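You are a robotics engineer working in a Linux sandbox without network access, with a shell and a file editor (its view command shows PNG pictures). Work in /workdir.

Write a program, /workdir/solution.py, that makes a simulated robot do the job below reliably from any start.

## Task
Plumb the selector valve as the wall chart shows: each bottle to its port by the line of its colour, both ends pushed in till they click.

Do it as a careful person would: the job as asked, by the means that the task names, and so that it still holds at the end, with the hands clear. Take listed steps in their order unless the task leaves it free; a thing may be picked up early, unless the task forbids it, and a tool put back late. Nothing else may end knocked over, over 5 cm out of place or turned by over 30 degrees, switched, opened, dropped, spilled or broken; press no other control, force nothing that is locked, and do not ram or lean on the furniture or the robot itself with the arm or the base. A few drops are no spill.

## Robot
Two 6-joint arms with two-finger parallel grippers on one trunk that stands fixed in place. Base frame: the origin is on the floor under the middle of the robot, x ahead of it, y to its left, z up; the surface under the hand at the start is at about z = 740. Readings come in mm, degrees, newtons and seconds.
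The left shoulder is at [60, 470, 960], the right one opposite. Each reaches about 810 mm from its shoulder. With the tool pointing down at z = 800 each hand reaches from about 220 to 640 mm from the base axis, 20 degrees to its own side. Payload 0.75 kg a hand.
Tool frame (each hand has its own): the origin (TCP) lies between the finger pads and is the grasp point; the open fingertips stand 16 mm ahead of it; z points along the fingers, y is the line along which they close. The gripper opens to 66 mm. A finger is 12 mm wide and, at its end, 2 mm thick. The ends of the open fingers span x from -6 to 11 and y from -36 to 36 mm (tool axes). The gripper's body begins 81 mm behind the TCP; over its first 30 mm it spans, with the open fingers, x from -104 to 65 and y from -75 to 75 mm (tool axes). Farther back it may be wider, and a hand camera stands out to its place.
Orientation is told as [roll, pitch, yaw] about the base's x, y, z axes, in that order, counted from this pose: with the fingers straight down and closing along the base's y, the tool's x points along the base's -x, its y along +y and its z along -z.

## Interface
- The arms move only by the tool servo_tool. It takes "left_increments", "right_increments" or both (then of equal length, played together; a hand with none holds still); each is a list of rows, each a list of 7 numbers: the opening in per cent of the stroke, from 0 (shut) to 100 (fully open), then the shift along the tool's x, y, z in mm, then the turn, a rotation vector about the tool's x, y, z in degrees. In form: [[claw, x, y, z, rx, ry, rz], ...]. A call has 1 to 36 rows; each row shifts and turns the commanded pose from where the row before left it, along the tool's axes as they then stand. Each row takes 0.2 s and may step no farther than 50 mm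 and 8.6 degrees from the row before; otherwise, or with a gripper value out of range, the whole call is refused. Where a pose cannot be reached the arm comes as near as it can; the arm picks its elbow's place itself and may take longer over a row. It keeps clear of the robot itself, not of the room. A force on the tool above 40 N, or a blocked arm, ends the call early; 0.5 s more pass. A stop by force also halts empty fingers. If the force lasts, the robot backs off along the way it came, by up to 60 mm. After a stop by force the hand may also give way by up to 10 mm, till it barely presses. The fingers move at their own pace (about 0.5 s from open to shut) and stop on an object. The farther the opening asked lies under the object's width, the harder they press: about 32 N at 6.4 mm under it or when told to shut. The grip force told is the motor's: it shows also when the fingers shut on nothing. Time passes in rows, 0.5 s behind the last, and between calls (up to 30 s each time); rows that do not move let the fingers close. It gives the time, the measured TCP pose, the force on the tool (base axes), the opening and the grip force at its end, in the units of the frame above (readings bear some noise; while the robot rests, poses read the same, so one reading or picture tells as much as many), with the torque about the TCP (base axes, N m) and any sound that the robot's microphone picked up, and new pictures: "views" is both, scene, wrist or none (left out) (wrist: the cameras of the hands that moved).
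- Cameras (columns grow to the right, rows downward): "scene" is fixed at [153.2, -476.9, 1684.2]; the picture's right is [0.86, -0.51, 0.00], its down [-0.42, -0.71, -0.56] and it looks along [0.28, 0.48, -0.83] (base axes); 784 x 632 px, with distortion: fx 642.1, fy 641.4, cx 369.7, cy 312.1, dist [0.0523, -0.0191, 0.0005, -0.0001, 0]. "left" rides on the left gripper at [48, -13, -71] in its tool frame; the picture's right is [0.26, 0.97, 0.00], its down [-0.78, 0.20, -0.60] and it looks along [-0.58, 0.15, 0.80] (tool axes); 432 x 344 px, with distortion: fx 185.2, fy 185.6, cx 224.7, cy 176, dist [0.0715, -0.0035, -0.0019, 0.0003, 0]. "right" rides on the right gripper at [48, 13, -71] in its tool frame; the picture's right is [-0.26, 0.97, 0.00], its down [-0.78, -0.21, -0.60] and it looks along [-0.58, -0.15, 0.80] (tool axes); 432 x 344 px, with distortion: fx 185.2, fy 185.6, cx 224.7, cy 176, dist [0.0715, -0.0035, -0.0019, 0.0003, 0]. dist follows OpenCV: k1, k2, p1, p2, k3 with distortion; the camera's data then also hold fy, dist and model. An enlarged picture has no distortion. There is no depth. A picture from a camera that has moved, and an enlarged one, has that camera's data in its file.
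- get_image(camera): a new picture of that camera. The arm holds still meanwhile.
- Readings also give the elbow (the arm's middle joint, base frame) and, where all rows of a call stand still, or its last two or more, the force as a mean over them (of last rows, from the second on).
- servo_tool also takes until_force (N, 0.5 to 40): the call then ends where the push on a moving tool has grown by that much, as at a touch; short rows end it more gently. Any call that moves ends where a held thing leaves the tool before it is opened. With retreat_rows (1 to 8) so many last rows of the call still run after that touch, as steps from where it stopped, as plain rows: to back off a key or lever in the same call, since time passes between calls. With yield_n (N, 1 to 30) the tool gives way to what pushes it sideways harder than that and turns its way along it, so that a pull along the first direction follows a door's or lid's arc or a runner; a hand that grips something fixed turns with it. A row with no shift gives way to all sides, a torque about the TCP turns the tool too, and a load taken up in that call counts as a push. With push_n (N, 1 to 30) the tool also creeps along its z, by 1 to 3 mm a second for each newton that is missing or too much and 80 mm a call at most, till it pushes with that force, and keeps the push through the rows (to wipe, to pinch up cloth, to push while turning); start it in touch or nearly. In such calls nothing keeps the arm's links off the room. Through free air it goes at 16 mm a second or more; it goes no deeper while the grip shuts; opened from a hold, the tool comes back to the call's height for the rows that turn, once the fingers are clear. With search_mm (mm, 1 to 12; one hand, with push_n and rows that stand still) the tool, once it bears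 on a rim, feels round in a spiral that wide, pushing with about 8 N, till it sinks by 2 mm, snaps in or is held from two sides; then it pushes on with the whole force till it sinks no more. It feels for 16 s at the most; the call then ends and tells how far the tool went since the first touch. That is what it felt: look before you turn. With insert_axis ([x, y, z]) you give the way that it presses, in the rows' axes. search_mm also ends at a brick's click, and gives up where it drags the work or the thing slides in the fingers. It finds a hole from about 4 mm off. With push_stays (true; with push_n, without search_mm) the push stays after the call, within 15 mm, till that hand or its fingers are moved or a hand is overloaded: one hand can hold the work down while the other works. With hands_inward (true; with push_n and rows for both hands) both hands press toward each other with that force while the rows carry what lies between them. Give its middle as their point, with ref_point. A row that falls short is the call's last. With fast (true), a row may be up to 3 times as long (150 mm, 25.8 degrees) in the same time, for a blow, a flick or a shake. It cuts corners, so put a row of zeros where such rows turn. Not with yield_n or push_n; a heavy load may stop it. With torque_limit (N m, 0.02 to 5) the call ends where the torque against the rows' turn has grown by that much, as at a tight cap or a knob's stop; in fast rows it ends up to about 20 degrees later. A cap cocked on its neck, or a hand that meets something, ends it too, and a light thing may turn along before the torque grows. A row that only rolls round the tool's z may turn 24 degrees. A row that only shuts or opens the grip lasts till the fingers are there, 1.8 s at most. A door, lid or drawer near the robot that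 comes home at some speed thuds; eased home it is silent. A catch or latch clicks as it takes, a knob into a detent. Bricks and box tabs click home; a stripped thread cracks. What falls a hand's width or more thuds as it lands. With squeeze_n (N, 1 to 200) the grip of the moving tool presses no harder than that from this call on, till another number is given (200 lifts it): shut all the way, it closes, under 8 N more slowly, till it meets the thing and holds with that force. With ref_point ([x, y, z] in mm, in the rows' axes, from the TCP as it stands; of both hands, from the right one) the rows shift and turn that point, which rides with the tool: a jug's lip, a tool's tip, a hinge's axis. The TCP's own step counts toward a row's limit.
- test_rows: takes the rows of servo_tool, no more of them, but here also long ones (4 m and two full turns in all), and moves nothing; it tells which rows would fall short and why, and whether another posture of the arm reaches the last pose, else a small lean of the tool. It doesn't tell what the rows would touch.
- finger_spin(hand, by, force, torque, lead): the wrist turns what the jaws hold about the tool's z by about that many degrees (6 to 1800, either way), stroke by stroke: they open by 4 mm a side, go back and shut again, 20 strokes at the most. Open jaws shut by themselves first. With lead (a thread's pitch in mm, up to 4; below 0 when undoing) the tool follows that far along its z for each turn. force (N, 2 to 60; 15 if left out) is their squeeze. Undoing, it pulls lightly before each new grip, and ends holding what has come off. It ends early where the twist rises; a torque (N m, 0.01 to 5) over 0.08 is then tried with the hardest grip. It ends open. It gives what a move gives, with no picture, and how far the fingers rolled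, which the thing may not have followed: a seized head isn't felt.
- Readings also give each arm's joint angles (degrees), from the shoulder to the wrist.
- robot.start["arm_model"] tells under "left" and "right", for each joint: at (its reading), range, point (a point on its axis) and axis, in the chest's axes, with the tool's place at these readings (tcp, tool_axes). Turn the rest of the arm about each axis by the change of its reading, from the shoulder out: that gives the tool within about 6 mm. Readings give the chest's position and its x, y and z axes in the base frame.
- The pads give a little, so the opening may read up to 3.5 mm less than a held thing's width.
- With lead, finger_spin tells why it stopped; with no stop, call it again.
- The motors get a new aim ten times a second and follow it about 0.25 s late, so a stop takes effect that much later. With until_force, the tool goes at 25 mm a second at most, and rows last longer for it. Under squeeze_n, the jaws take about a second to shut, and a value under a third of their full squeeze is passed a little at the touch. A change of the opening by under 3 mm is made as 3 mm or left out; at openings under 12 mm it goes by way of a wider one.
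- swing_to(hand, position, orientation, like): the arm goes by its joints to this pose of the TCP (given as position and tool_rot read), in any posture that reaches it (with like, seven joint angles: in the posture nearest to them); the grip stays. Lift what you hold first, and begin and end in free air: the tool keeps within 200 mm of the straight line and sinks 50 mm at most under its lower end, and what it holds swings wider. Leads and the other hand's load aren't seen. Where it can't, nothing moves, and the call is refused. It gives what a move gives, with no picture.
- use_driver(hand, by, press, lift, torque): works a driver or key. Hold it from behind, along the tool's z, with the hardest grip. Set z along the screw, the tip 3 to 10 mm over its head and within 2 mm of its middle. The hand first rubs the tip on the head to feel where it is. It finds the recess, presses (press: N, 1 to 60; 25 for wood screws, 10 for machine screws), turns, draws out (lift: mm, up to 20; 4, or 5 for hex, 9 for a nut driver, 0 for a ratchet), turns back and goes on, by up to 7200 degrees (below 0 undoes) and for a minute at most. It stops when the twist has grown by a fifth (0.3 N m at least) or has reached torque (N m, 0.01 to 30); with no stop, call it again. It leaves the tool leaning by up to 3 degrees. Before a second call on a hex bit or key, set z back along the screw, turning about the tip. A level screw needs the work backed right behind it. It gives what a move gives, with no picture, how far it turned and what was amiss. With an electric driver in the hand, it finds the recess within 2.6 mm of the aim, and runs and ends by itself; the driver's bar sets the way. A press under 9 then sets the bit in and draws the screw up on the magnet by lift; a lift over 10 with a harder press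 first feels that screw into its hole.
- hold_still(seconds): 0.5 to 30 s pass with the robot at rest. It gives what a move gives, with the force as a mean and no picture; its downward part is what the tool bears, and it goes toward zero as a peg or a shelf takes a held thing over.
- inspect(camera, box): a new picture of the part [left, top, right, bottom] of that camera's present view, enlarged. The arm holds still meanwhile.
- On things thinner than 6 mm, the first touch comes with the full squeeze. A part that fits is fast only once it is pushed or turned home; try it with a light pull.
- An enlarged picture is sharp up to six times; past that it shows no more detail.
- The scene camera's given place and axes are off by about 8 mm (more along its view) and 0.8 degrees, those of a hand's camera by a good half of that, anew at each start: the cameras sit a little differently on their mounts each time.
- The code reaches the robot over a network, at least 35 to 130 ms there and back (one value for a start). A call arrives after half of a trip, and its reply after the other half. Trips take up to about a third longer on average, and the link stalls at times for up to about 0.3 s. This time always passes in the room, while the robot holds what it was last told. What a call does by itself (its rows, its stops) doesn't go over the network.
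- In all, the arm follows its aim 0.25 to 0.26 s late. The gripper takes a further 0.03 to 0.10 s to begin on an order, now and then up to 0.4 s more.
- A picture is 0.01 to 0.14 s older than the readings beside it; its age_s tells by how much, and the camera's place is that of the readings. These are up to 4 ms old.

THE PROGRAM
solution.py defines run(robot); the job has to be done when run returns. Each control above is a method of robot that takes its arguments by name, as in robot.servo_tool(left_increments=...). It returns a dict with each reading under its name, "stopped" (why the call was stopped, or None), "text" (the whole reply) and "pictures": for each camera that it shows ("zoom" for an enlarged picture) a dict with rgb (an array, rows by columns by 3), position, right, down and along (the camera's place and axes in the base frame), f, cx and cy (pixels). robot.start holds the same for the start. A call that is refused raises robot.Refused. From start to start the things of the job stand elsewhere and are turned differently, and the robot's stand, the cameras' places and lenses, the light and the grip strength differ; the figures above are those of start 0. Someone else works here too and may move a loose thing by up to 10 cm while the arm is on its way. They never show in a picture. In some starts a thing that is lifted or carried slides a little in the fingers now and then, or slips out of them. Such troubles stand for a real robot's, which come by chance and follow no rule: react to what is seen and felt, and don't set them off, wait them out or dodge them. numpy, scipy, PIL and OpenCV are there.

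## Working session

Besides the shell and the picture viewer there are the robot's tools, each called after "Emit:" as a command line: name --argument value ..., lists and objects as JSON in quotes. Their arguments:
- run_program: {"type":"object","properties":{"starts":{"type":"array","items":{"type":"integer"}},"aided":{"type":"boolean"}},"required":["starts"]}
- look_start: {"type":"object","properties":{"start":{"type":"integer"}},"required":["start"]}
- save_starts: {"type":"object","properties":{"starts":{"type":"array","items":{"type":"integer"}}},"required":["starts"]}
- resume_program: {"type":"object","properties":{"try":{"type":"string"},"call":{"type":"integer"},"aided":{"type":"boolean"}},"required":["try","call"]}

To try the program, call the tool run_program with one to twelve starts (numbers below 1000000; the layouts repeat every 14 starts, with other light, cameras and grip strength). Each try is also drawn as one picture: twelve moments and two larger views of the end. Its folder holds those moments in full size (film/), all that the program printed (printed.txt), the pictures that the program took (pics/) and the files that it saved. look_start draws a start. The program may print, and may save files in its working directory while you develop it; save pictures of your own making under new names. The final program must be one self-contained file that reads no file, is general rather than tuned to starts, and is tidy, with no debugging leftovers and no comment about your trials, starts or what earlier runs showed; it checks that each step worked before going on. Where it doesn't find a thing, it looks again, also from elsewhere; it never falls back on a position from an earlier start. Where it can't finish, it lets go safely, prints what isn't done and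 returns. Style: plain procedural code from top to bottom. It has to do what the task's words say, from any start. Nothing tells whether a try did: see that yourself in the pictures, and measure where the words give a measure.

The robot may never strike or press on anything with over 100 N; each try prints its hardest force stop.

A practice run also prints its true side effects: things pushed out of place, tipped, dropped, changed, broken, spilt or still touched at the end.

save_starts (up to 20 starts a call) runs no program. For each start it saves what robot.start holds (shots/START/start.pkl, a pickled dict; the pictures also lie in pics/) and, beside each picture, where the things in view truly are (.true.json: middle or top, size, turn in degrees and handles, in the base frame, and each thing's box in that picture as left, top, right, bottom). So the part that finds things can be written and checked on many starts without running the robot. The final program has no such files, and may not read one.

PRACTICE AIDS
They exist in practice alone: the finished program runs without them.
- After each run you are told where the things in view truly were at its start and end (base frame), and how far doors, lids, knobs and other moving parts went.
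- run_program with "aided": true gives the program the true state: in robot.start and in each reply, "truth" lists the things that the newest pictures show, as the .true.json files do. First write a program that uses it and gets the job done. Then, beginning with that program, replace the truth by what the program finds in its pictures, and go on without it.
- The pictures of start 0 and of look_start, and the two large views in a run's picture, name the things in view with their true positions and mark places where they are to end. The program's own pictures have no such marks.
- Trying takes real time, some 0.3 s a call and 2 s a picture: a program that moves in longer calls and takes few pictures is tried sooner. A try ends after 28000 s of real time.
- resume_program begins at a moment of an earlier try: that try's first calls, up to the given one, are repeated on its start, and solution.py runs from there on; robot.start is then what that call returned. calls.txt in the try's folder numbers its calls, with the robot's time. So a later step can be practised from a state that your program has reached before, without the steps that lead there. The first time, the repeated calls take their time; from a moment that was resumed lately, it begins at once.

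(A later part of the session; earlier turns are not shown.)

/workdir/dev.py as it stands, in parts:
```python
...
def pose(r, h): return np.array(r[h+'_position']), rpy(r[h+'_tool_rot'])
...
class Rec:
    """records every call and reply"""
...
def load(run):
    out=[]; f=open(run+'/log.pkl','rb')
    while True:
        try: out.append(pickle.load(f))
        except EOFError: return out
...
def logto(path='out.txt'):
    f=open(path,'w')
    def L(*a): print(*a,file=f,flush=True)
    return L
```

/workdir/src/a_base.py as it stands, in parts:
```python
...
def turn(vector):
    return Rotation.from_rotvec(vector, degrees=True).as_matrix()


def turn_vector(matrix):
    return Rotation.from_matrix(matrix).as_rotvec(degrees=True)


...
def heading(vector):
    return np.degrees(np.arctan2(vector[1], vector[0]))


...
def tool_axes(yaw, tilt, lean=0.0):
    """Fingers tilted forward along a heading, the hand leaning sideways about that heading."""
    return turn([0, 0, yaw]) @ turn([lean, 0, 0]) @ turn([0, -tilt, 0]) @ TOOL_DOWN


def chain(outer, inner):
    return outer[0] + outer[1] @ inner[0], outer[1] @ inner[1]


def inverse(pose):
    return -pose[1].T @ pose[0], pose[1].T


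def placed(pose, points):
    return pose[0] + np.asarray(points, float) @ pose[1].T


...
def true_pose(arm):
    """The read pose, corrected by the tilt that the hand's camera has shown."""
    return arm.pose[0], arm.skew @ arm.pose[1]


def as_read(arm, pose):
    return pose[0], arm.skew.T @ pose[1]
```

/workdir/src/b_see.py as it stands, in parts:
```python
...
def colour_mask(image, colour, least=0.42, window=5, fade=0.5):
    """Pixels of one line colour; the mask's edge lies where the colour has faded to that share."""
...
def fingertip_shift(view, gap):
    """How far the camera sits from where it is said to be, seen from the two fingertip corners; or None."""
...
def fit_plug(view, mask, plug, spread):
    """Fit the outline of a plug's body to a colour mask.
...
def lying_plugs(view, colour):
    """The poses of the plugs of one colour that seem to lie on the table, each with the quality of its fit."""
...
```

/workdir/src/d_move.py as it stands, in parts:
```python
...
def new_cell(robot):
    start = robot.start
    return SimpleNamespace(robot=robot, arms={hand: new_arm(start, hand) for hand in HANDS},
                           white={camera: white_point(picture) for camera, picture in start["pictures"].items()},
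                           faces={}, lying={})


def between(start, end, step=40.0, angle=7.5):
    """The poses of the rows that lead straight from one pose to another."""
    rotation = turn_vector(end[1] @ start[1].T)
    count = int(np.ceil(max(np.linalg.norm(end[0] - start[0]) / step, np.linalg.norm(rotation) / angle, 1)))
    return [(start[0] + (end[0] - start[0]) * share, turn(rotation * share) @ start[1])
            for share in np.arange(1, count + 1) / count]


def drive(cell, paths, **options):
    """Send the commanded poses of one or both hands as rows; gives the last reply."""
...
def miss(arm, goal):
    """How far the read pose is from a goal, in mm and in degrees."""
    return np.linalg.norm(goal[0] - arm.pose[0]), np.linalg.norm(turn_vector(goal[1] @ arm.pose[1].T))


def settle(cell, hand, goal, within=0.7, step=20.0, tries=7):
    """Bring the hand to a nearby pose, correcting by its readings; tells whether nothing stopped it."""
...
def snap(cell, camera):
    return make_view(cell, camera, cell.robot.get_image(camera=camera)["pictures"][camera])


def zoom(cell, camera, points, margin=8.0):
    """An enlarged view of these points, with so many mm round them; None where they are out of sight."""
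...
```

```bash
cd /workdir; cat src/b_see.py src/c_face.py src/d_move.py
```

```text
# ---------------------------------------------------------------- pictures

def camera_pose(picture):
    axes = np.array([picture["right"], picture["down"], picture["along"]], float).T
    return np.array(picture["position"], float), Rotation.from_matrix(axes).as_matrix()


def white_point(picture):
    """The colour cast of a camera, from the bright and nearly grey parts of a picture."""
    pixels = picture["rgb"].reshape(-1, 3).astype(np.float32)
    top = pixels.max(1)
    grey = (top - pixels.min(1) < 0.3 * top) & (top >= np.percentile(top, 60)) & (top < 250)
    if grey.sum() < 200:
        return np.ones(3, np.float32)
    return np.median(pixels[grey] / pixels[grey].mean(1, keepdims=True), axis=0)


def make_view(cell, camera, picture):
    """A colour-balanced picture with its lens and the best known pose of its camera."""
    view = SimpleNamespace(image=picture["rgb"].astype(np.float32) / cell.white[camera], pose=camera_pose(picture),
                           focal=np.array([picture["f"], picture.get("fy", picture["f"])]),
                           centre=np.array([picture["cx"], picture["cy"]]),
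                           dist=np.array(picture.get("dist", np.zeros(5)), float), tool=None)
    if camera in HANDS:
        arm = cell.arms[camera]
        position, axes = chain(view.pose, inverse(arm.mount))
        view.tool = position, arm.skew @ axes
        view.pose = chain(view.tool, (arm.mount[0] + arm.tip_shift, arm.mount[1]))
    return view


def project(view, points):
    local = (np.asarray(points, float) - view.pose[0]) @ view.pose[1]
    x, y = np.moveaxis(local[..., :2] / np.maximum(local[..., 2:], 1.0), -1, 0)
    k1, k2, p1, p2, k3 = view.dist
    r2 = np.minimum(x * x + y * y, 4.0)
    radial = 1 + r2 * (k1 + r2 * (k2 + r2 * k3))
    bent = np.stack([x * radial + 2 * p1 * x * y + p2 * (r2 + 2 * x * x),
                     y * radial + p1 * (r2 + 2 * y * y) + 2 * p2 * x * y], -1)
    return bent * view.focal + view.centre


def rays(view, pixels):
    plain = (np.asarray(pixels, float).reshape(-1, 1, 2) - view.centre) / view.focal
    flat = cv2.undistortPoints(plain, np.eye(3), view.dist).reshape(-1, 2)
    return np.c_[flat, np.ones(len(flat))] @ view.pose[1].T


def flatten(view, frame, x_range, y_range, scale):
    """The picture as it lies on the x-y plane of a frame, and each new pixel's x and y there."""
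    x, y = np.meshgrid(np.arange(*x_range, 1 / scale), np.arange(*y_range[::-1], -1 / scale))
    source = project(view, placed(frame, np.stack([x, y, 0 * x], -1))).astype(np.float32)
    return cv2.remap(view.image, source[..., 0], source[..., 1], cv2.INTER_LINEAR), np.stack([x, y], -1)


def colour_mask(image, colour, least=0.42, window=5, fade=0.5):
    """Pixels of one line colour; the mask's edge lies where the colour has faded to that share."""
    hue, saturation, value = cv2.split(cv2.cvtColor(cv2.GaussianBlur(image, (0, 0), 0.7), cv2.COLOR_RGB2HSV))
    near = np.abs((hue - HUES[colour] + 180) % 360 - 180) < (15 if colour == "blue" else 22)
    chroma = np.where(near, saturation * value, 0).astype(np.float32)
    sure = near & (saturation > least) & (chroma > 18)
    peak = cv2.dilate(np.where(sure, chroma, 0).astype(np.float32), np.ones((window, window)))
    return ((peak > 0) & (chroma > fade * peak)).astype(np.uint8)


def disc(radius):
    size = 2 * max(1, int(round(radius))) + 1
    return cv2.getStructuringElement(cv2.MORPH_ELLIPSE, (size, size))


def sample(image, pixels):
    """The image's values at these pixels; zero outside it."""
    x, y = np.round(pixels).astype(int).T
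    inside = (x >= 0) & (y >= 0) & (x < image.shape[1]) & (y < image.shape[0])
    return np.where(inside, image[np.where(inside, y, 0), np.where(inside, x, 0)], 0)


def peak_offset(score, row, column):
    """Where the top of a peak lies within its pixel, as (columns, rows)."""
    if not (0 < row < score.shape[0] - 1 and 0 < column < score.shape[1] - 1):
        return np.zeros(2)
    lines = score[row, column - 1:column + 2], score[row - 1:row + 2, column]
    return np.array([0.5 * (a - c) / min(a - 2 * b + c, -1e-9) for a, b, c in lines])


# ---------------------------------------------------------------- fingertips

def fingertip_shift(view, gap):
    """How far the camera sits from where it is said to be, seen from the two fingertip corners; or None."""
    scale = 6.0
    plane = chain(view.tool, (TIP, np.eye(3)))
    x, y = np.meshgrid(np.arange(-7, 3, 1 / scale), np.arange(5, -5, -1 / scale))
    corners = []
    for side in (-1, 1):
        image, grid = flatten(view, plane, (-19, 15), (side * gap / 2 - 16, side * gap / 2 + 16), scale)
        darkness = 1 - np.clip(image.max(2) + np.ptp(image, axis=2), 0, 0.8 * np.percentile(image.max(2), 85)) / 255
        shape = cv2.GaussianBlur(((side * y > 0) & (x < -0.4 * np.maximum(side * y - 0.5, 0))).astype(np.float32), (0, 0), 1.2)
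        score = cv2.matchTemplate(darkness.astype(np.float32), shape, cv2.TM_CCOEFF_NORMED)
        row, column = np.unravel_index(score.argmax(), score.shape)
        if score[row, column] < 0.8:
            return None
        corners.append(grid[row, column] - [x[0, 0], y[0, 0]] + peak_offset(score, row, column) * [1, -1] / scale)
    apart = corners[1] - corners[0]
    if abs(apart[0]) > 2.0 or abs(apart[1] / gap - 1) > 0.15:
        return None
    camera = chain(inverse(view.tool), view.pose)[0]
    middle = TIP + np.r_[np.mean(corners, axis=0), 0]
    return TIP - camera - (middle - camera) * gap / apart[1]


# ---------------------------------------------------------------- plugs

def outline(view, points):
    return cv2.convexHull(project(view, points).astype(np.float32))[:, 0].astype(float)


def outside_by(polygon, pixels):
    """How far each pixel lies outside a convex polygon (negative inside)."""
    edges = np.roll(polygon, -1, 0) - polygon
    normals = np.c_[edges[:, 1], -edges[:, 0]] / np.maximum(np.hypot(*edges.T), 1e-9)[:, None]
    return (pixels @ normals.T - (polygon * normals).sum(1)).max(1)


def pixels_per_mm(view, point):
    return view.focal[0] / max((point - view.pose[0]) @ view.pose[1][:, 2], 20.0)


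def fit_plug(view, mask, plug, spread):
    """Fit the outline of a plug's body to a colour mask.

    spread tells how far the guess may be off along and about the plug's own axes.  Edges inside the outline
    count for little, since something may hide a part of the body.  Gives the pose, and the shares of the
    outline that the mask's edge follows and of the area that the mask fills.
    """
    def moved(change):
        return chain(plug, (change[:3], turn(change[3:])))

    contours = cv2.findContours(mask, cv2.RETR_LIST, cv2.CHAIN_APPROX_NONE)[0]
    if not contours:
        return plug, 0.0, 0.0
    edge = np.concatenate(contours)[:, 0].astype(float)
    ring = PRISM[:8] * [0, 1, 1]
    tail = np.r_[ring * 0.72 - [PLUG_HALF, 0, 0], ring * 0.8 - [PLUG_HALF + 40, 0, 0]]
    change = np.zeros(6)
    for reach, slack in ((7.0, 2.0), (3.0, 0.8), (1.2, 0.3), (0.7, 0.15)):
        pose = moved(change)
        scale = pixels_per_mm(view, pose[0])
        near = np.abs(outside_by(outline(view, placed(pose, PRISM)), edge)) < reach * scale + 1
        points = edge[near & (outside_by(outline(view, placed(pose, tail)), edge) > 0)]
        if len(points) < 15:
            return pose, 0.0, 0.0
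        points = points[::1 + len(points) // 250]
        width = max(slack * scale, 0.6)

        def residuals(trial):
            off = (outside_by(outline(view, placed(moved(trial), PRISM)), points) + 0.5) / width
            soft = np.where(off > 0, off / (1 + off * off) ** 0.25, off / np.sqrt(1 + off * off))
            return np.r_[soft * np.sqrt(60 / len(points)), trial / spread]

        change = least_squares(residuals, change, diff_step=None, x_scale=spread, max_nfev=25).x
    pose = moved(change)
    polygon = outline(view, placed(pose, PRISM))
    followed = np.abs(outside_by(polygon, edge) + 0.5) < max(0.3 * scale, 1.0)
    area = cv2.fillConvexPoly(np.zeros_like(mask), np.round(polygon).astype(np.int32), 1)
    length = np.abs(np.roll(polygon, -1, 0) - polygon).max(1).sum()
    return pose, followed.sum() / length, (area & mask).sum() / max(cv2.contourArea(polygon.astype(np.float32)), 1)


def lying_plugs(view, colour):
    """The poses of the plugs of one colour that seem to lie on the table, each with the quality of its fit."""
    mask = colour_mask(view.image, colour)
    level = TABLE + PLUG_RADIUS
    if not len(rows):
        return []
    depth = (level - view.pose[0][2]) / np.minimum(rays(view, np.c_[columns, rows])[:, 2], -1e-3)
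    thickness = np.zeros(mask.shape, np.float32)
    filled = cv2.morphologyEx(mask, cv2.MORPH_CLOSE, np.ones((2, 2)))
    thickness[rows, columns] = cv2.distanceTransform(filled, cv2.DIST_L2, 5)[rows, columns] * depth / view.focal[0]
    count, labels, _, centres = cv2.connectedComponentsWithStats((thickness > 3.8).astype(np.uint8))
    found = []
    for label in range(1, count):
        ray = rays(view, centres[label])[0]
        if unit(ray)[2] > -0.25 or thickness[labels == label].max() > 13:
            continue
        centre = view.pose[0] + ray * (level - view.pose[0][2]) / ray[2]
        if any(np.linalg.norm(centre - plug[0]) < 10 for plug, _ in found):
            continue
        guesses = [(centre, turn([0, 0, yaw])) for yaw in range(0, 360, 10)]
        guess = max(guesses, key=lambda pose: plug_likeness(view, mask, pose))
        plug, followed, fill = fit_plug(view, mask, guess, np.array([15, 15, 15, 5, 4, 20.0]))
        if followed > 0.4 and fill > 0.55 and abs(plug[0][2] - level) < 0.25 * (view.pose[0][2] - level):
            found.append((plug, followed))
    return found


def plug_likeness(view, mask, plug):
    """High where the mask shows a body, then a gap at the white collar, then the line, and nothing at the pin."""
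    def share(xs, ys, z=0.0):
        return sample(mask, project(view, placed(plug, [[x, y, z] for x in xs for y in ys]))).mean()

    line = np.mean([share([x], np.arange(-4, 4.1)) > 0 for x in (-27, -30, -33)])
    return (2 * share(np.arange(-11, 11.1, 2), (-4, 0, 4)) - share(np.arange(-10, 10.1, 2), (-11, 11))
            + line - 0.5 * share((-20, -22), (-1, 0, 1)) - 0.5 * share((26, 29, 32), (-2, 0, 2)))


# ---------------------------------------------------------------- the faces of the station and the valve

def face_axes(yaw):
    """The axes of an upright face whose sockets lead in along this heading."""
    return turn([0, 0, yaw]) @ np.array([[0.0, 0, -1], [-1, 0, 0], [0, 1, 0]])


def socket_place(kind, index):
    return np.array([(index - 2) * FACES[kind]["pitch"], 0.0, 0.0])


def mark_place(kind, index, name):
    return socket_place(kind, index) + [*MARK_PLACE[name], 0.0]


def digit_scores(mask):
    """How much an upright blob looks like each of the digits 1 to 5."""
    left, top, width, height = cv2.boundingRect(mask)
    patch = cv2.getRectSubPix(mask.astype(np.float32), (max(int(0.8 * height), 2), height),
                              (left + (width - 1) / 2, top + (height - 1) / 2))
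    small = cv2.resize(patch, (8, 10), interpolation=cv2.INTER_AREA)
    return np.array([cv2.matchTemplate(small, glyph, cv2.TM_CCOEFF_NORMED)[0, 0] for glyph in GLYPHS])


def print_mask(image, size):
    """Light print of about this size in pixels on a dark ground; the edge lies at half its contrast."""
    grey = cv2.GaussianBlur(image.min(2), (0, 0), 0.6)
    window = np.ones((int(size) | 1,) * 2)
    ground = cv2.morphologyEx(grey, cv2.MORPH_OPEN, window)
    peak = cv2.dilate(grey - ground, window)
    return ((peak > 0.6 * ground + 12) & (grey - ground > 0.5 * peak)).astype(np.uint8)


def mark_blobs(image, kind, size):
    """Blobs that may be marks, as (name, middle, filled mask, box)."""
    if kind == "station":
        masks = {colour: cv2.morphologyEx(colour_mask(image, colour, 0.25, int(size / 2) | 3, 0.4), cv2.MORPH_CLOSE, disc(size / 3))
                 for colour in HUES}
    else:
        masks = {None: print_mask(image, size)}
    for name, mask in masks.items():
        count, labels, stats, _ = cv2.connectedComponentsWithStats(mask)
        for label in range(1, count):
            left, top, width, height, area = stats[label]
            if area < 10 or max(width, height) < 0.6 * size:
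                continue
            blob = np.pad((labels[top:top + height, left:left + width] == label).astype(np.uint8), height)
            if name:
                cv2.fillConvexPoly(blob, cv2.convexHull(cv2.findNonZero(blob)), 1)
            middle = cv2.findNonZero(blob)[:, 0].mean(0) + [left - height, top - height]
            yield name, middle, blob, (width, height)


def find_marks(image, grid, kind, scale, slack):
    """The whole marks in a flattened face, as (name, place)."""
    wide, high = FACES[kind]["mark_size"]
    marks = []
    for name, middle, blob, size in mark_blobs(image, kind, 10 * scale):
        width, height = np.array(size) / scale
        if name:
            whole = abs(width - wide) < 2 + slack * wide and abs(blob.sum() / scale ** 2 / wide / high - 1) < 0.12 + 2 * slack
        else:
            scores = digit_scores(blob)
            name = int(scores.argmax()) + 1
            whole = abs(height - high) < 1.5 + 1.5 * slack * high and abs(width - wide) < 3 + slack * high and scores.max() > 0.8 - 2 * slack
        if whole:
            marks.append((name, grid[0, 0] + middle * [1, -1] / scale))
    return marks


def find_sockets(image, grid, kind, scale):
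    """Dark round holes in a flattened face, as (likeness, place), the best first."""
    reach = int(5.5 * scale)
    radius = np.hypot(*np.mgrid[-reach:reach + 1, -reach:reach + 1]) / scale
    shades = (-1.0, -0.4) if kind == "station" else (-0.6, 1.0)
    shape = cv2.GaussianBlur(np.select([radius < 3.0, radius < 3.8], shades, 0).astype(np.float32), (0, 0), 0.45 * scale)
    score = cv2.matchTemplate(cv2.GaussianBlur(image.mean(2), (0, 0), 0.25 * scale), shape, cv2.TM_CCOEFF_NORMED)
    tops = np.argwhere((score > (0.8 if kind == "station" else 0.6)) & (score == cv2.dilate(score, disc(3 * scale))))
    found = [(score[row, column], grid[row + reach, column + reach] + peak_offset(score, row, column) * [1, -1] / scale)
             for row, column in tops]
    return sorted(found, key=lambda socket: -socket[0])


def match_face(kind, names, marks, sockets, slack):
    """The largest set of (model place, seen place) that agree on one shift, turn and scale of a flattened face."""
    named = [(complex(*mark_place(kind, names.index(name), name)[:2]), complex(*at)) for name, at in marks if name in names]
    pairs = np.array(named + [(complex(*socket_place(kind, index)[:2]), complex(*at)) for index in range(5) for at in sockets])
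    best, most = [], 0
    for (model, seen), (other_model, other_seen) in product(named, pairs):
        if abs(other_model - model) < 20:
            continue
        factor = (other_seen - seen) / (other_model - model)
        if abs(factor - 1) > 0.05 + slack:
            continue
        off = np.abs(seen + factor * (pairs[:, 0] - model) - pairs[:, 1]) / (1.5 + slack * (10 + 0.1 * np.abs(pairs[:, 0] - model)))
        chosen = {pairs[i, 0]: i for i in np.argsort(-off) if off[i] < 1}
        if len(chosen) - off[list(chosen.values())].mean() > most:
            best, most = pairs[list(chosen.values())], len(chosen) - off[list(chosen.values())].mean()
    return [np.array([[place.real, place.imag, 0.0] for place in pair]) for pair in best]


def fit_face(view, kind, names, guess):
    """The pose of a face as this view shows it, starting from a guess; or None.

    names are its marks from left to right.  The pose may lean, as far as the camera's pose is wrong.
    """
    scale, face = 3.0, guess
    half = FACES[kind]["width"] / 2
    for slack in (0.2, 0.06, 0.0):
        margin = 10 + 200 * slack
        image, grid = flatten(view, face, (-half - margin, half + margin), (-margin, 40 + margin), scale)
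        sockets = [at for _, at in find_sockets(image, grid, kind, scale)[:10]]
        pairs = match_face(kind, names, find_marks(image, grid, kind, scale, slack), sockets, slack)
        if len(pairs) < 4:
            return None
        models, places = np.array(pairs).transpose(1, 0, 2)
        seen = project(view, placed(face, places))
        noise = max(0.15 * pixels_per_mm(view, face[0]), 0.2)
        upright = face_axes(heading(-face[1][:, 2]))

        def residuals(change):
            pose = face[0] + change[:3], turn(change[3:]) @ upright
            return np.r_[(project(view, placed(pose, models)) - seen).ravel() / noise, change[3:5] / 3.0]

        fit = least_squares(residuals, np.r_[0, 0, 0, turn_vector(face[1] @ upright.T)])
        fit = least_squares(residuals, fit.x, loss="soft_l1")
        face = face[0] + fit.x[:3], turn(fit.x[3:]) @ upright
    good = np.abs(fit.fun[:-2]).reshape(-1, 2).max(1) < 3
    view.pairs = models, seen
    on_row = good & (models[:, 1] == 0)
    return face if good.sum() >= 5 and on_row.sum() >= 2 and np.ptp(models[good, 0]) > 80 else None


def face_guesses(view, kind, names):
    """Rows of evenly spaced marks at the right height, as (names from left to right, pose), the best first."""
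    blobs = [(name, middle) for name, middle, blob, size in mark_blobs(view.image, kind, 7) if max(size) < 110]
    if len(blobs) < 3:
        return []
    pixels = np.array([middle for _, middle in blobs])
    directions = rays(view, pixels)
    pitch = FACES[kind]["pitch"]
    rise = MARK_PLACE["red" if kind == "station" else 3][1]
    drop = view.pose[0][2] - TABLE - FACES[kind]["height"] - rise
    spots = directions / np.maximum(-directions[:, 2:], 1e-3)
    guesses = []
    for a, b in permutations(np.nonzero(directions[:, 2] < -0.15)[0], 2):
        along = spots[b] - spots[a]
        for first, last in ((0, 4), (0, 3), (1, 4), (0, 2), (2, 4))[:5 if names else 1]:
            depth = (last - first) * pitch / np.linalg.norm(along)
            if abs(depth - drop) > 20 + 0.25 * drop or abs(heading(along) + 90) > 60:
                continue
            row = view.pose[0] + depth * spots[a] + np.outer(np.arange(5) - first, unit(along) * pitch)
            apart = np.linalg.norm(project(view, row)[:, None] - pixels, axis=2) / pixels_per_mm(view, row[2])
            hits = apart.min(1) < 13
            seen = [blobs[i][0] for i in apart.argmin(1)] if kind == "station" else [1, 2, 3, 4, 5]
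            if names:
                hits &= [found == name for found, name in zip(seen, names)]
            if hits.sum() >= 3 if names else hits.all() and len(set(seen)) == 5:
                guesses.append((hits.sum() - abs(depth - drop) / 50, names or seen,
                                (row[2] - rise * UP, face_axes(heading(along) + 90))))
    return [guess[1:] for guess in sorted(guesses, key=lambda guess: -guess[0])]


# ---------------------------------------------------------------- moving and looking

def new_cell(robot):
    start = robot.start
    return SimpleNamespace(robot=robot, arms={hand: new_arm(start, hand) for hand in HANDS},
                           white={camera: white_point(picture) for camera, picture in start["pictures"].items()},
                           faces={}, lying={})


def between(start, end, step=40.0, angle=7.5):
    """The poses of the rows that lead straight from one pose to another."""
    rotation = turn_vector(end[1] @ start[1].T)
    count = int(np.ceil(max(np.linalg.norm(end[0] - start[0]) / step, np.linalg.norm(rotation) / angle, 1)))
    return [(start[0] + (end[0] - start[0]) * share, turn(rotation * share) @ start[1])
            for share in np.arange(1, count + 1) / count]


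def drive(cell, paths, **options):
    """Send the commanded poses of one or both hands as rows; gives the last reply."""
    length = max(len(path) for path in paths.values())
    for first in range(0, length, 36):
        rows = {}
        for hand, path in paths.items():
            arm = cell.arms[hand]
            rows[hand + "_increments"] = []
            for index in range(first, min(first + 36, length)):
                pose = path[min(index, len(path) - 1)]
                shift, axes = chain(inverse(arm.aim), pose)
                rows[hand + "_increments"].append([float(value) for value in (arm.claw, *shift, *turn_vector(axes))])
                arm.aim = pose[0], Rotation.from_matrix(pose[1]).as_matrix()
        reply = cell.robot.servo_tool(**rows, **options)
        cut_short = bool(reply["stopped"]) or "out of reach" in reply["text"]
        for arm in cell.arms.values():
            take_reading(arm, reply)
            if arm.hand in paths and (cut_short or "push_n" in options):
                arm.aim = arm.pose
        if cut_short:
            break
    return reply


def with_play(arm, goal, gain=1.0):
    """The command that brings the read pose to the goal although each joint trails its command."""
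    wanted = solve(arm, goal, arm.angles)
    commanded = solve(arm, arm.aim, arm.angles)
    if wanted is None or commanded is None:
        return goal
    change, lag = wanted - arm.angles, commanded - arm.angles
    needed = np.where(change > 0, np.maximum(lag, gain * PLAY_HIGH), np.minimum(lag, gain * PLAY_LOW))
    share = np.clip(np.abs(change) / [0.08, 0.12, 0.12, 0.25, 0.25, 0.4], 0, 1) ** 2
    return forward(arm, wanted + lag + share * (needed - lag))[0]


def miss(arm, goal):
    """How far the read pose is from a goal, in mm and in degrees."""
    return np.linalg.norm(goal[0] - arm.pose[0]), np.linalg.norm(turn_vector(goal[1] @ arm.pose[1].T))


def settle(cell, hand, goal, within=0.7, step=20.0, tries=7):
    """Bring the hand to a nearby pose, correcting by its readings; tells whether nothing stopped it."""
    arm = cell.arms[hand]
    goal = as_read(arm, goal)
    for _ in range(tries):
        distance, angle = miss(arm, goal)
        if distance < within and angle < 0.4 + 0.5 * within:
            break
        path = between(arm.aim, with_play(arm, goal), step, 5.0)
        if drive(cell, {hand: path + path[-1:]})["stopped"]:
            return False
    return True


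def snap(cell, camera):
    return make_view(cell, camera, cell.robot.get_image(camera=camera)["pictures"][camera])


def zoom(cell, camera, points, margin=8.0):
    """An enlarged view of these points, with so many mm round them; None where they are out of sight."""
    picture = cell.robot.start["pictures"][camera]
    whole = make_view(cell, camera, picture)
    if camera in HANDS:
        arm = cell.arms[camera]
        whole.pose = chain(true_pose(arm), (arm.mount[0] + arm.tip_shift, arm.mount[1]))
    pixels = project(whole, points)
    size = np.array(picture["rgb"].shape[1::-1], float)
    pad = margin * pixels_per_mm(whole, np.mean(points, axis=0))
    low, high = np.maximum(pixels.min(0) - pad, 0), np.minimum(pixels.max(0) + pad, size)
    if (high <= low).any():
        return None
    half = size / 2 * np.clip(((high - low) / size).max(), 1 / 6, 1)
    middle = np.clip((low + high) / 2, half, size - half)
    box = [int(round(value)) for value in (*(middle - half), *(middle + half))]
    return make_view(cell, camera, cell.robot.inspect(camera=camera, box=box)["pictures"]["zoom"])
```

```bash
cd /workdir; cat dev.py lib.py mont.py solution.py; ls runs runs/006_start0 runs/006_start0/pics
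```

```text
import numpy as np, cv2, os, sys, pickle, time
from scipy.spatial.transform import Rotation as Rot
R0 = np.diag([-1.0, 1.0, -1.0])
def rpy(a): return Rot.from_euler('xyz', a, degrees=True).as_matrix() @ R0
def pose(r, h): return np.array(r[h+'_position']), rpy(r[h+'_tool_rot'])
def rows_to(p0,Ra,p1,Rb,claw,step=25,ang=6):
    rv = Rot.from_matrix(Ra.T@Rb).as_rotvec(degrees=True)
    n = int(max(1,np.ceil(np.linalg.norm(p1-p0)/step),np.ceil(np.linalg.norm(rv)/ang)))
    rows=[]; R=Ra
    for i in range(n):
        rows.append([claw,*(R.T@(p1-p0)/n),*(rv/n)])
        R=R@Rot.from_rotvec(rv/n,degrees=True).as_matrix()
    return [[float(x) for x in r] for r in rows]
class Rec:
    """records every call and reply"""
    def __init__(s,robot):
        s._r=robot; s.start=robot.start; s.Refused=robot.Refused; s.n=0
        s.f=open('log.pkl','wb'); s._put('start',{},robot.start)
    def _put(s,name,kw,r):
        r2=dict(r); r2['pictures']={c:{k:v for k,v in p.items() if k!='rgb'} for c,p in r.get('pictures',{}).items()}
        pickle.dump((name,kw,r2),s.f); s.f.flush()
    def __getattr__(s,name):
        f=getattr(s._r,name)
        def g(**kw):
            r=f(**kw); s.n+=1; s._put(name,kw,r); return r
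        return g
def load(run):
    out=[]; f=open(run+'/log.pkl','rb')
    while True:
        try: out.append(pickle.load(f))
        except EOFError: return out
def getpic(run,log,i,cam=None):
    ps=log[i][2]['pictures']; cam=cam or list(ps)[0]
    p=dict(ps[cam]); p['rgb']=cv2.imread(f'{run}/pics/{i:03d}_{cam}.png')[:,:,::-1].copy(); return p
import glob
def pics_of(run):
    """all pictures of a run in order: list of (call index, camera, picture dict, reply)"""
    log=load(run); files=sorted(glob.glob(run+'/pics/*.png')); out=[]
    groups={}
    for f in files: groups.setdefault(os.path.basename(f)[:3],[]).append(f)
    keys=sorted(groups); k=0
    for i,(name,kw,r) in enumerate(log):
        if 'left_position' in r: last=r
        if not r['pictures']: continue
        for cam,p in r['pictures'].items():
            p=dict(p); p['file']=f'{run}/pics/{keys[k]}_{cam}.png'
            out.append((i,cam,p,last))
        k+=1
    return out
def rgb(p):
    p['rgb']=cv2.imread(p['file'])[:,:,::-1].copy(); return p
def logto(path='out.txt'):
    f=open(path,'w')
    def L(*a): print(*a,file=f,flush=True)
    return L
import glob, pickle, os, time
for _f in sorted(glob.glob('/workdir/src/*.py')): exec(compile(open(_f).read(),_f,'exec'))
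from dev import Rec, load, pics_of, rgb
np.set_printoptions(suppress=True,linewidth=200,precision=2)
def cell_of(start):
    return SimpleNamespace(arms={h:new_arm(start,h) for h in HANDS}, white={c:white_point(p) for c,p in start['pictures'].items()})
def draw_plug(im,view,plug,col=(255,255,255)):
    cv2.polylines(im,[np.round(outline(view,placed(plug,PRISM))*16).astype(np.int32)],True,col,1,cv2.LINE_AA,4)
    a,b=np.round(project(view,placed(plug,[[13,0,0],[22,0,0]]))).astype(int); cv2.line(im,tuple(map(int,a)),tuple(map(int,b)),(0,255,255),1)
def bgr(view): return np.clip(view.image,0,255).astype(np.uint8)[:,:,::-1].copy()
def start_of(run):
    s=load(run)[0][2]
    for i,cam,p,r in pics_of(run):
        if i==0: s['pictures'][cam]=rgb(p)
    return s
import sys, cv2, numpy as np
def mont(files, out, cols=3, size=(520,414), rot=False):
    ims=[]
    for f in files:
        im=cv2.imread(f) if isinstance(f,str) else f
        if rot and im.shape[1]<500: im=im[::-1,::-1].copy()
        s=min(size[0]/im.shape[1],size[1]/im.shape[0])
        im=cv2.resize(im,None,fx=s,fy=s,interpolation=cv2.INTER_AREA if s<1 else cv2.INTER_CUBIC)
        c=np.zeros((size[1],size[0],3),np.uint8); c[:im.shape[0],:im.shape[1]]=im[:size[1],:size[0]]
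        if isinstance(f,str): cv2.putText(c,f.split('/')[-1][:-4],(4,16),0,0.5,(0,255,255),1)
        ims.append(c)
    while len(ims)%cols: ims.append(np.zeros_like(ims[0]))
    cv2.imwrite(out,np.vstack([np.hstack(ims[i:i+cols]) for i in range(0,len(ims),cols)]))
if __name__=='__main__':
    cols=int(sys.argv[1]); w=int(sys.argv[2])
    mont(sys.argv[3:],'/workdir/view/m.png',cols,(w,int(w*0.8)),rot=True)
import sys; sys.path.insert(0,'/workdir')
from lib import *
from dev import logto
def run(robot):
    robot=Rec(robot); L=logto(); cell=new_cell(robot)
    def go(h,pose,tol=3):
        a=cell.arms[h]; drive(cell,{h:between(a.aim,as_read(a,pose))}); n=robot.n; settle(cell,h,pose,tol); L('go',h,pose[0],miss(a,as_read(a,pose)),robot.n-n)
    home={h:cell.arms[h].pose for h in HANDS}
    for h,kind in (('left','station'),('right','valve')):
        a=cell.arms[h]
        go(h,(np.array([300,150*SIDE[h],960.]),tool_axes(0,0)))
        v=zoom(cell,h,placed(a.pose,[TIP+[0,33,0],TIP-[0,33,0]]),18); a.tip_shift=fingertip_shift(v,a.gap); L(a.tip_shift)
        go(h,(np.array([340,150*SIDE[h],950.]),tool_axes(0,40)))
        v=snap(cell,h); g=face_guesses(v,kind,None); L(len(g))
        for names,guess in g[:4]:
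            v=zoom(cell,h,placed(guess,[[-135,0,0],[135,0,0],[-135,40,0],[135,40,0]]),15); f=fit_face(v,kind,names,guess); L(names,guess[0],f)
            if f: break
        yaw=heading(-f[1][:,2]); A=face_axes(yaw)
        for u,d,z,t in ((0,90,20,35),(-50,70,20,35),(-100,70,20,35),(50,70,20,35),(0,170,20,38),(0,70,60,30),(0,50,90,25)):
            u*=SIDE[h]
            go(h,(f[0]+A@[u,z,d],tool_axes(yaw,t,-10*SIDE[h] if u*SIDE[h]>0 else 0)),0.7)
            v=zoom(cell,h,placed((f[0],A),[[u-80,-35,0],[u+80,-35,0],[u-80,50,0],[u+80,50,0]]),5); f2=fit_face(v,kind,names,(f[0],A))
            if f2: L('  face',f2[0],turn_vector(f2[1]@A.T),len(v.pairs[0]))
        go(h,(np.array([300,150*SIDE[h],960.]),tool_axes(0,0)))
    go('left',(np.array([330,130,880.]),tool_axes(0,0)))
    go('right',(np.array([330,-130,900.]),tool_axes(0,0)))
    go('right',(np.array([330,-130,900.]),tool_axes(90,30)))
    v=snap(cell,'right'); zoom(cell,'right',[cell.arms['left'].pose[0]+[0,0,40]],75)
    go('right',(np.array([330,-130,900.]),tool_axes(0,0)))
    go('left',(np.array([330,130,880.]),tool_axes(-90,0)))
    cell.arms['left'].claw=20; drive(cell,{'left':[cell.arms['left'].aim]*3})
    go('right',(np.array([330,-130,900.]),tool_axes(90,30)))
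    zoom(cell,'right',[cell.arms['left'].pose[0]+[0,0,40]],75)
runs:
002_start0
003_start0
004_start0
005_start0
006_start0

runs/006_start0:
calls.txt
film
film.png
log.pkl
out.txt
pics
printed.txt
solution.py

runs/006_start0/pics:
000_left.json
000_left.png
000_right.json
000_right.png
000_scene.json
000_scene.png
003_zoom.json
003_zoom.png
005_left.json
005_left.png
006_zoom.json
006_zoom.png
013_zoom.json
013_zoom.png
017_zoom.json
017_zoom.png
023_zoom.json
023_zoom.png
031_zoom.json
031_zoom.png
035_zoom.json
035_zoom.png
045_zoom.json
045_zoom.png
051_zoom.json
051_zoom.png
057_zoom.json
057_zoom.png
059_right.json
059_right.png
060_zoom.json
060_zoom.png
061_zoom.json
061_zoom.png
070_zoom.json
070_zoom.png
081_zoom.json
081_zoom.png
085_zoom.json
085_zoom.png
095_zoom.json
095_zoom.png
101_zoom.json
101_zoom.png
112_zoom.json
112_zoom.png
115_zoom.json
115_zoom.png
129_right.json
129_right.png
130_zoom.json
130_zoom.png
138_zoom.json
138_zoom.png
```

```bash
cd /workdir; cat runs/006_start0/out.txt; rm -f view/m.png; python3 mont.py 3 560 runs/006_start0/pics/{005_left,013_zoom,017_zoom,061_zoom,070_zoom,095_zoom,129_right,130_zoom,138_zoom}.png
```

```text
go left [300. 150. 960.] (np.float64(0.8246211251235405), np.float64(0.24487766449526893)) 1
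[-0.64  7.05  2.43]
go left [340. 150. 950.] (np.float64(1.3601470508735276), np.float64(0.5798374916646248)) 0
1
['red', 'yellow', 'green', 'blue', 'purple'] [520.04 124.14 781.44] (array([509.99, 123.28, 787.72]), array([[ 0.43,  0.  , -0.9 ],
       [-0.9 , -0.06, -0.43],
       [-0.06,  1.  , -0.03]]))
go left [428.55  84.97 807.72] (np.float64(0.5924960229769016), np.float64(0.33852889716851164)) 4
go left [425.37 138.73 807.72] (np.float64(0.5651201905533053), np.float64(0.33474444835634665)) 1
go left [404.08 183.98 807.72] (np.float64(0.6028939079520583), np.float64(0.13886846950645326)) 3
go left [467.93  48.24 807.72] (np.float64(0.3450123063376677), np.float64(0.11157638445125656)) 5
go left [356.16  50.92 807.72] (np.float64(0.4998925229066868), np.float64(0.2681860081862003)) 2
  face [509.02 109.03 795.52] [ 4.13 -0.43 -0.39] 6
go left [446.65  93.49 847.72] (np.float64(0.42110870025060176), np.float64(0.2066288969154278)) 6
go left [464.75 102.   877.72] (np.float64(0.4712909869707437), np.float64(0.3476541144665008)) 3
  face [502.   124.4  783.92] [ 3.65  2.12 -0.4 ] 6
go left [300. 150. 960.] (np.float64(2.3895606290697122), np.float64(0.4357093860108207)) 1
go right [ 300. -150.  960.] (np.float64(0.2449489742783271), np.float64(0.14142134726243152)) 1
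[-7.21 -3.35  3.14]
go right [ 340. -150.  950.] (np.float64(1.0999999999999917), np.float64(0.7026994858036946)) 0
2
[1, 2, 3, 4, 5] [ 588.51 -193.36  769.99] None
[1, 2, 3, 4, 5] [ 558.34 -153.31  788.59] (array([ 561.48, -152.16,  785.86]), array([[ 0.18,  0.01, -0.98],
       [-0.98,  0.02, -0.18],
       [ 0.02,  1.  ,  0.01]]))
go right [ 472.92 -168.21  805.86] (np.float64(0.5158192351843334), np.float64(0.3349468142161348)) 6
  face [ 548.77 -154.73  780.64] [-1.53  0.99  0.72] 6
go right [ 501.52 -213.84  805.86] (np.float64(0.9941146749145763), np.float64(0.28086318442140873)) 7
go right [ 510.44 -263.04  805.86] (np.float64(0.5054059589591585), np.float64(0.4686891851040514)) 1
go right [ 483.68 -115.45  805.86] (np.float64(0.8048852816483013), np.float64(0.25480846520938455)) 7
go right [ 394.2  -182.48  805.86] (np.float64(0.493912164570036), np.float64(0.17134068248804607)) 3
  face [ 548.08 -148.62  779.91] [-1.38  1.78  2.  ] 7
go right [ 492.6  -164.64  845.86] (np.float64(0.8647852519979947), np.float64(0.21399780419117642)) 7
  face [ 551.73 -159.8   780.07] [-1.79  0.95 -0.04] 7
go right [ 512.28 -161.08  875.86] (np.float64(0.5716025505772312), np.float64(0.2908449696549786)) 1
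  face [ 554.02 -164.28  779.03] [-2.16  1.07 -0.54] 5
go right [ 300. -150.  960.] (np.float64(2.435159132377181), np.float64(0.22360677504513013)) 3
go left [330. 130. 880.] (np.float64(1.1489125293076294), np.float64(0.22360677504513013)) 1
go right [ 330. -130.  900.] (np.float64(1.8761663039293985), np.float64(0.14142134726243152)) 1
go right [ 330. -130.  900.] (np.float64(2.0880613017821084), np.float64(0.28289610215111755)) 1
go right [ 330. -130.  900.] (np.float64(0.4358898943540491), np.float64(0.3162277298936352)) 1
go left [330. 130. 880.] (np.float64(2.547547840571405), np.float64(0.2828426406755598)) 0
go right [ 330. -130.  900.] (np.float64(1.299999999999985), np.float64(0.17320505877302078)) 1
```

View /workdir/view/m.png

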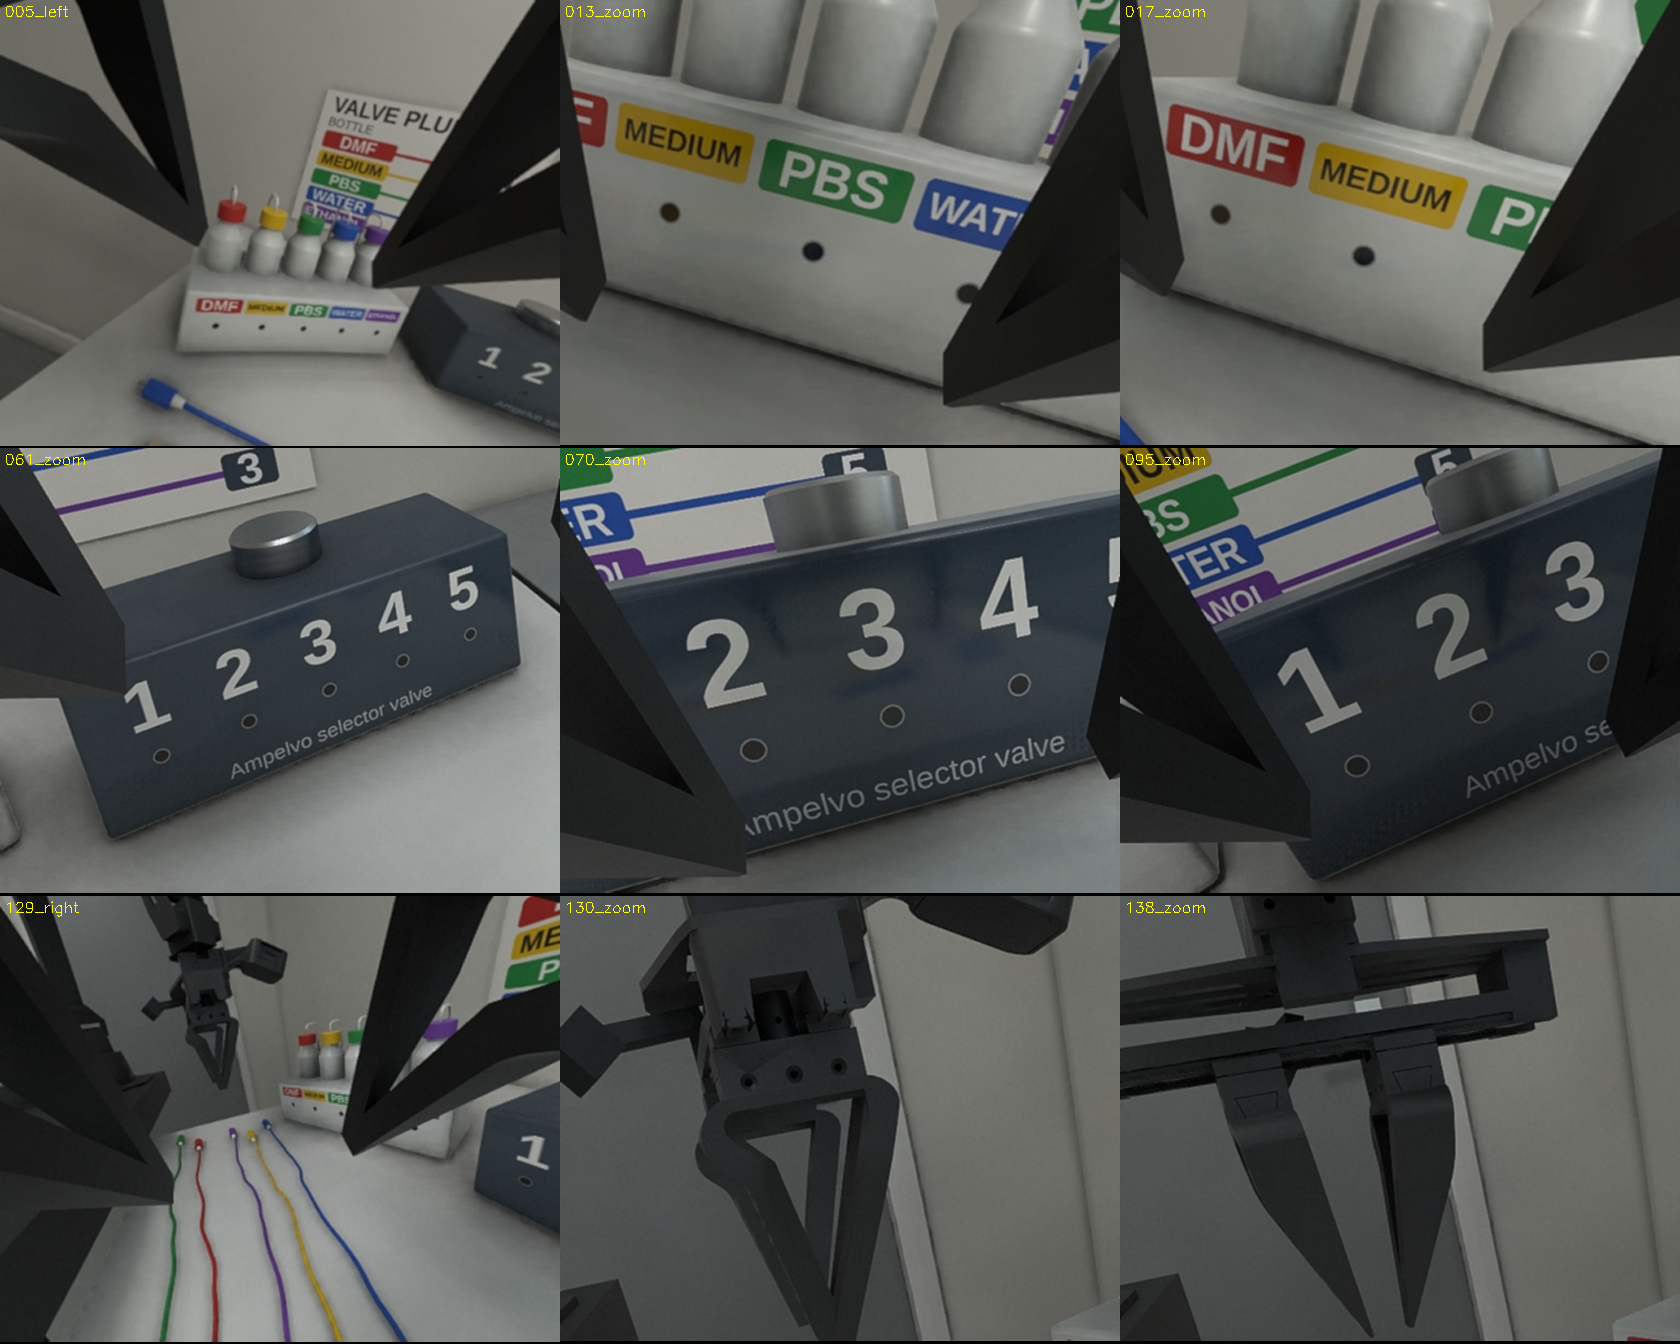

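View /workdir/start0/pics/000_scene.png

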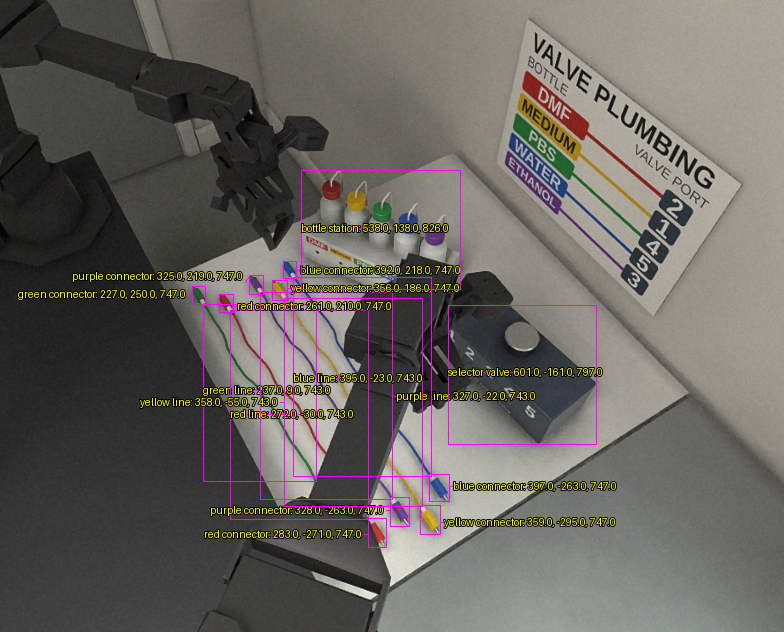

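```bash
cd /workdir; python3 -c "
import json
t=json.load(open('shots/0/pics/000_scene.true.json'))
print(type(t)); 
for x in (t if isinstance(t,list) else t['things']): print(x)
" | cut -c1-330 | head -20
cat > solution.py <<'EOF'
import sys; sys.path.insert(0,'/workdir')
from lib import *
from dev import logto
def run(robot):
    robot=Rec(robot); L=logto(); cell=new_cell(robot)
    def go(h,pose,tol=3):
        a=cell.arms[h]; drive(cell,{h:between(a.aim,as_read(a,pose))}); n=robot.n; settle(cell,h,pose,tol); L(robot.n,'go',h,pose[0],np.round(miss(a,as_read(a,pose)),2),robot.n-n,a.angles,a.force)
    def grasp_pose(plug,tilt,up=0):
        yaw=heading(plug[1][:,0]); axes=tool_axes(yaw,tilt)
        return plug[0]+turn([0,0,yaw])@[-6,0,-5.5+up]-axes@TIP,axes
    for h,at in (('left',[392,218,747.]),('right',[397,-263,747.])):
        a=cell.arms[h]
        go(h,(np.array([330,170*SIDE[h],930.]),tool_axes(0,0)))
        v=zoom(cell,h,placed(a.pose,[TIP+[0,33,0],TIP-[0,33,0]]),18); a.tip_shift=fingertip_shift(v,a.gap); L(a.tip_shift)
        plug=(np.array(at),turn([0,0,90*SIDE[h]]))
        go(h,grasp_pose(plug,25,70))
        v=snap(cell,h); f=lying_plugs(v,'blue'); L('found',[(p[0],heading(p[1][:,0]),q) for p,q in f])
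        plug=min(f,key=lambda x:np.linalg.norm(x[0][0]-plug[0]))[0]
        for up in (70,35,14,6,0):
            if up==14: a.claw=45
            go(h,grasp_pose(plug,25,up),0.7 if up<20 else 2)
            v=zoom(cell,h,placed(plug,PRISM),14); plug,fo,fi=fit_plug(v,colour_mask(v.image,'blue',window=9),plug,np.array([8,8,8,5,5,10.]))
            L(robot.n,' up',up,'plug',plug[0],turn_vector(plug[1]@turn([0,0,-90*SIDE[h]])),round(fo,2),round(fi,2),'in tool',chain(inverse(v.tool),plug)[0])
        a.claw=0; r=drive(cell,{h:[a.aim]*4}); L(r['text'])
        v=zoom(cell,h,placed(plug,PRISM),14); plug,fo,fi=fit_plug(v,colour_mask(v.image,'blue',window=9),plug,np.array([4,4,4,5,5,10.]))
        a.held=chain(inverse(v.tool),plug); L('held',a.held[0],turn_vector(a.held[1]),fo,fi)
        go(h,(true_pose(a)[0]+[0,0,40],true_pose(a)[1]))
        plug=chain(true_pose(a),a.held)
        v=zoom(cell,h,placed(plug,PRISM),14); plug,fo,fi=fit_plug(v,colour_mask(v.image,'blue',window=9),plug,np.array([4,4,4,5,5,10.]))
        a.held=chain(inverse(v.tool),plug); L('held',a.held[0],turn_vector(a.held[1]),fo,fi)
        snap(cell,h)
    snap(cell,'scene')
EOF
```

```text
<class 'dict'>
{'name': 'green line', 'centre': [237.0, 9.0, 743.0], 'corners': [[228.0, 229.0, 747.0], [247.0, -211.0, 747.0], [247.0, -211.0, 747.0], [228.0, 229.0, 747.0]], 'top_z': 747.0, 'box': [203, 304, 316, 481]}
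{'name': 'green connector', 'centre': [227.0, 250.0, 747.0], 'size': [13.0, 13.0, 46.0], 'yaw': -2.0, 'tilt': 90, 'foot_top_z': [740.0, 753.0], 'box': [192, 286, 205, 305]}
{'name': 'red line', 'centre': [272.0, -30.0, 743.0], 'corners': [[262.0, 190.0, 747.0], [282.0, -250.0, 747.0], [282.0, -250.0, 747.0], [262.0, 190.0, 747.0]], 'top_z': 747.0, 'box': [230, 310, 368, 519]}
{'name': 'red connector', 'centre': [261.0, 210.0, 747.0], 'size': [13.0, 13.0, 46.0], 'yaw': -10.0, 'tilt': 90, 'foot_top_z': [740.0, 753.0], 'box': [219, 294, 233, 312]}
{'name': 'red connector', 'centre': [283.0, -271.0, 747.0], 'size': [13.0, 13.0, 46.0], 'yaw': -3.0, 'tilt': 90, 'foot_top_z': [740.0, 753.0], 'box': [368, 518, 386, 547]}
{'name': 'purple line', 'centre': [327.0, -22.0, 743.0], 'corners': [[325.0, 198.0, 747.0], [328.0, -242.0, 747.0], [328.0, -242.0, 747.0], [325.0, 198.0, 747.0]], 'top_z': 747.0, 'box': [260, 292, 392, 499]}
{'name': 'purple connector', 'centre': [325.0, 219.0, 747.0], 'size': [13.0, 13.0, 46.0], 'yaw': -7.0, 'tilt': 90, 'foot_top_z': [740.0, 753.0], 'box': [249, 275, 263, 294]}
{'name': 'purple connector', 'centre': [328.0, -263.0, 747.0], 'size': [13.0, 13.0, 46.0], 'yaw': -4.0, 'tilt': 90, 'foot_top_z': [740.0, 753.0], 'box': [390, 497, 409, 526]}
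{'name': 'yellow line', 'centre': [358.0, -55.0, 743.0], 'corners': [[356.0, 165.0, 747.0], [359.0, -275.0, 747.0], [359.0, -275.0, 747.0], [356.0, 165.0, 747.0]], 'top_z': 747.0, 'box': [284, 298, 422, 506]}
{'name': 'yellow connector', 'centre': [356.0, 186.0, 747.0], 'size': [13.0, 13.0, 46.0], 'yaw': -7.0, 'tilt': 90, 'foot_top_z': [740.0, 753.0], 'box': [272, 280, 287, 300]}
{'name': 'yellow connector', 'centre': [359.0, -295.0, 747.0], 'size': [13.0, 13.0, 46.0], 'yaw': -6.0, 'tilt': 90, 'foot_top_z': [740.0, 753.0], 'box': [420, 505, 440, 534]}
{'name': 'blue line', 'centre': [395.0, -23.0, 743.0], 'corners': [[392.0, 197.0, 747.0], [397.0, -243.0, 747.0], [397.0, -243.0, 747.0], [392.0, 197.0, 747.0]], 'top_z': 747.0, 'box': [293, 277, 431, 476]}
{'name': 'blue connector', 'centre': [392.0, 218.0, 747.0], 'size': [13.0, 13.0, 46.0], 'yaw': -5.0, 'tilt': 90, 'foot_top_z': [740.0, 753.0], 'box': [283, 261, 296, 278]}
{'name': 'blue connector', 'centre': [397.0, -263.0, 747.0], 'size': [13.0, 13.0, 46.0], 'yaw': -6.0, 'tilt': 90, 'foot_top_z': [740.0, 753.0], 'box': [429, 474, 449, 501]}
{'name': 'bottle station', 'centre': [538.0, 138.0, 826.0], 'size': [270.0, 100.0, 173.0], 'yaw': -62.0, 'tilt': 0, 'foot_top_z': [740.0, 913.0], 'box': [301, 170, 460, 289]}
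{'name': 'selector valve', 'centre': [601.0, -161.0, 797.0], 'size': [240.0, 100.0, 114.0], 'yaw': -83.0, 'tilt': 0, 'foot_top_z': [740.0, 854.0], 'box': [448, 305, 596, 444]}
```

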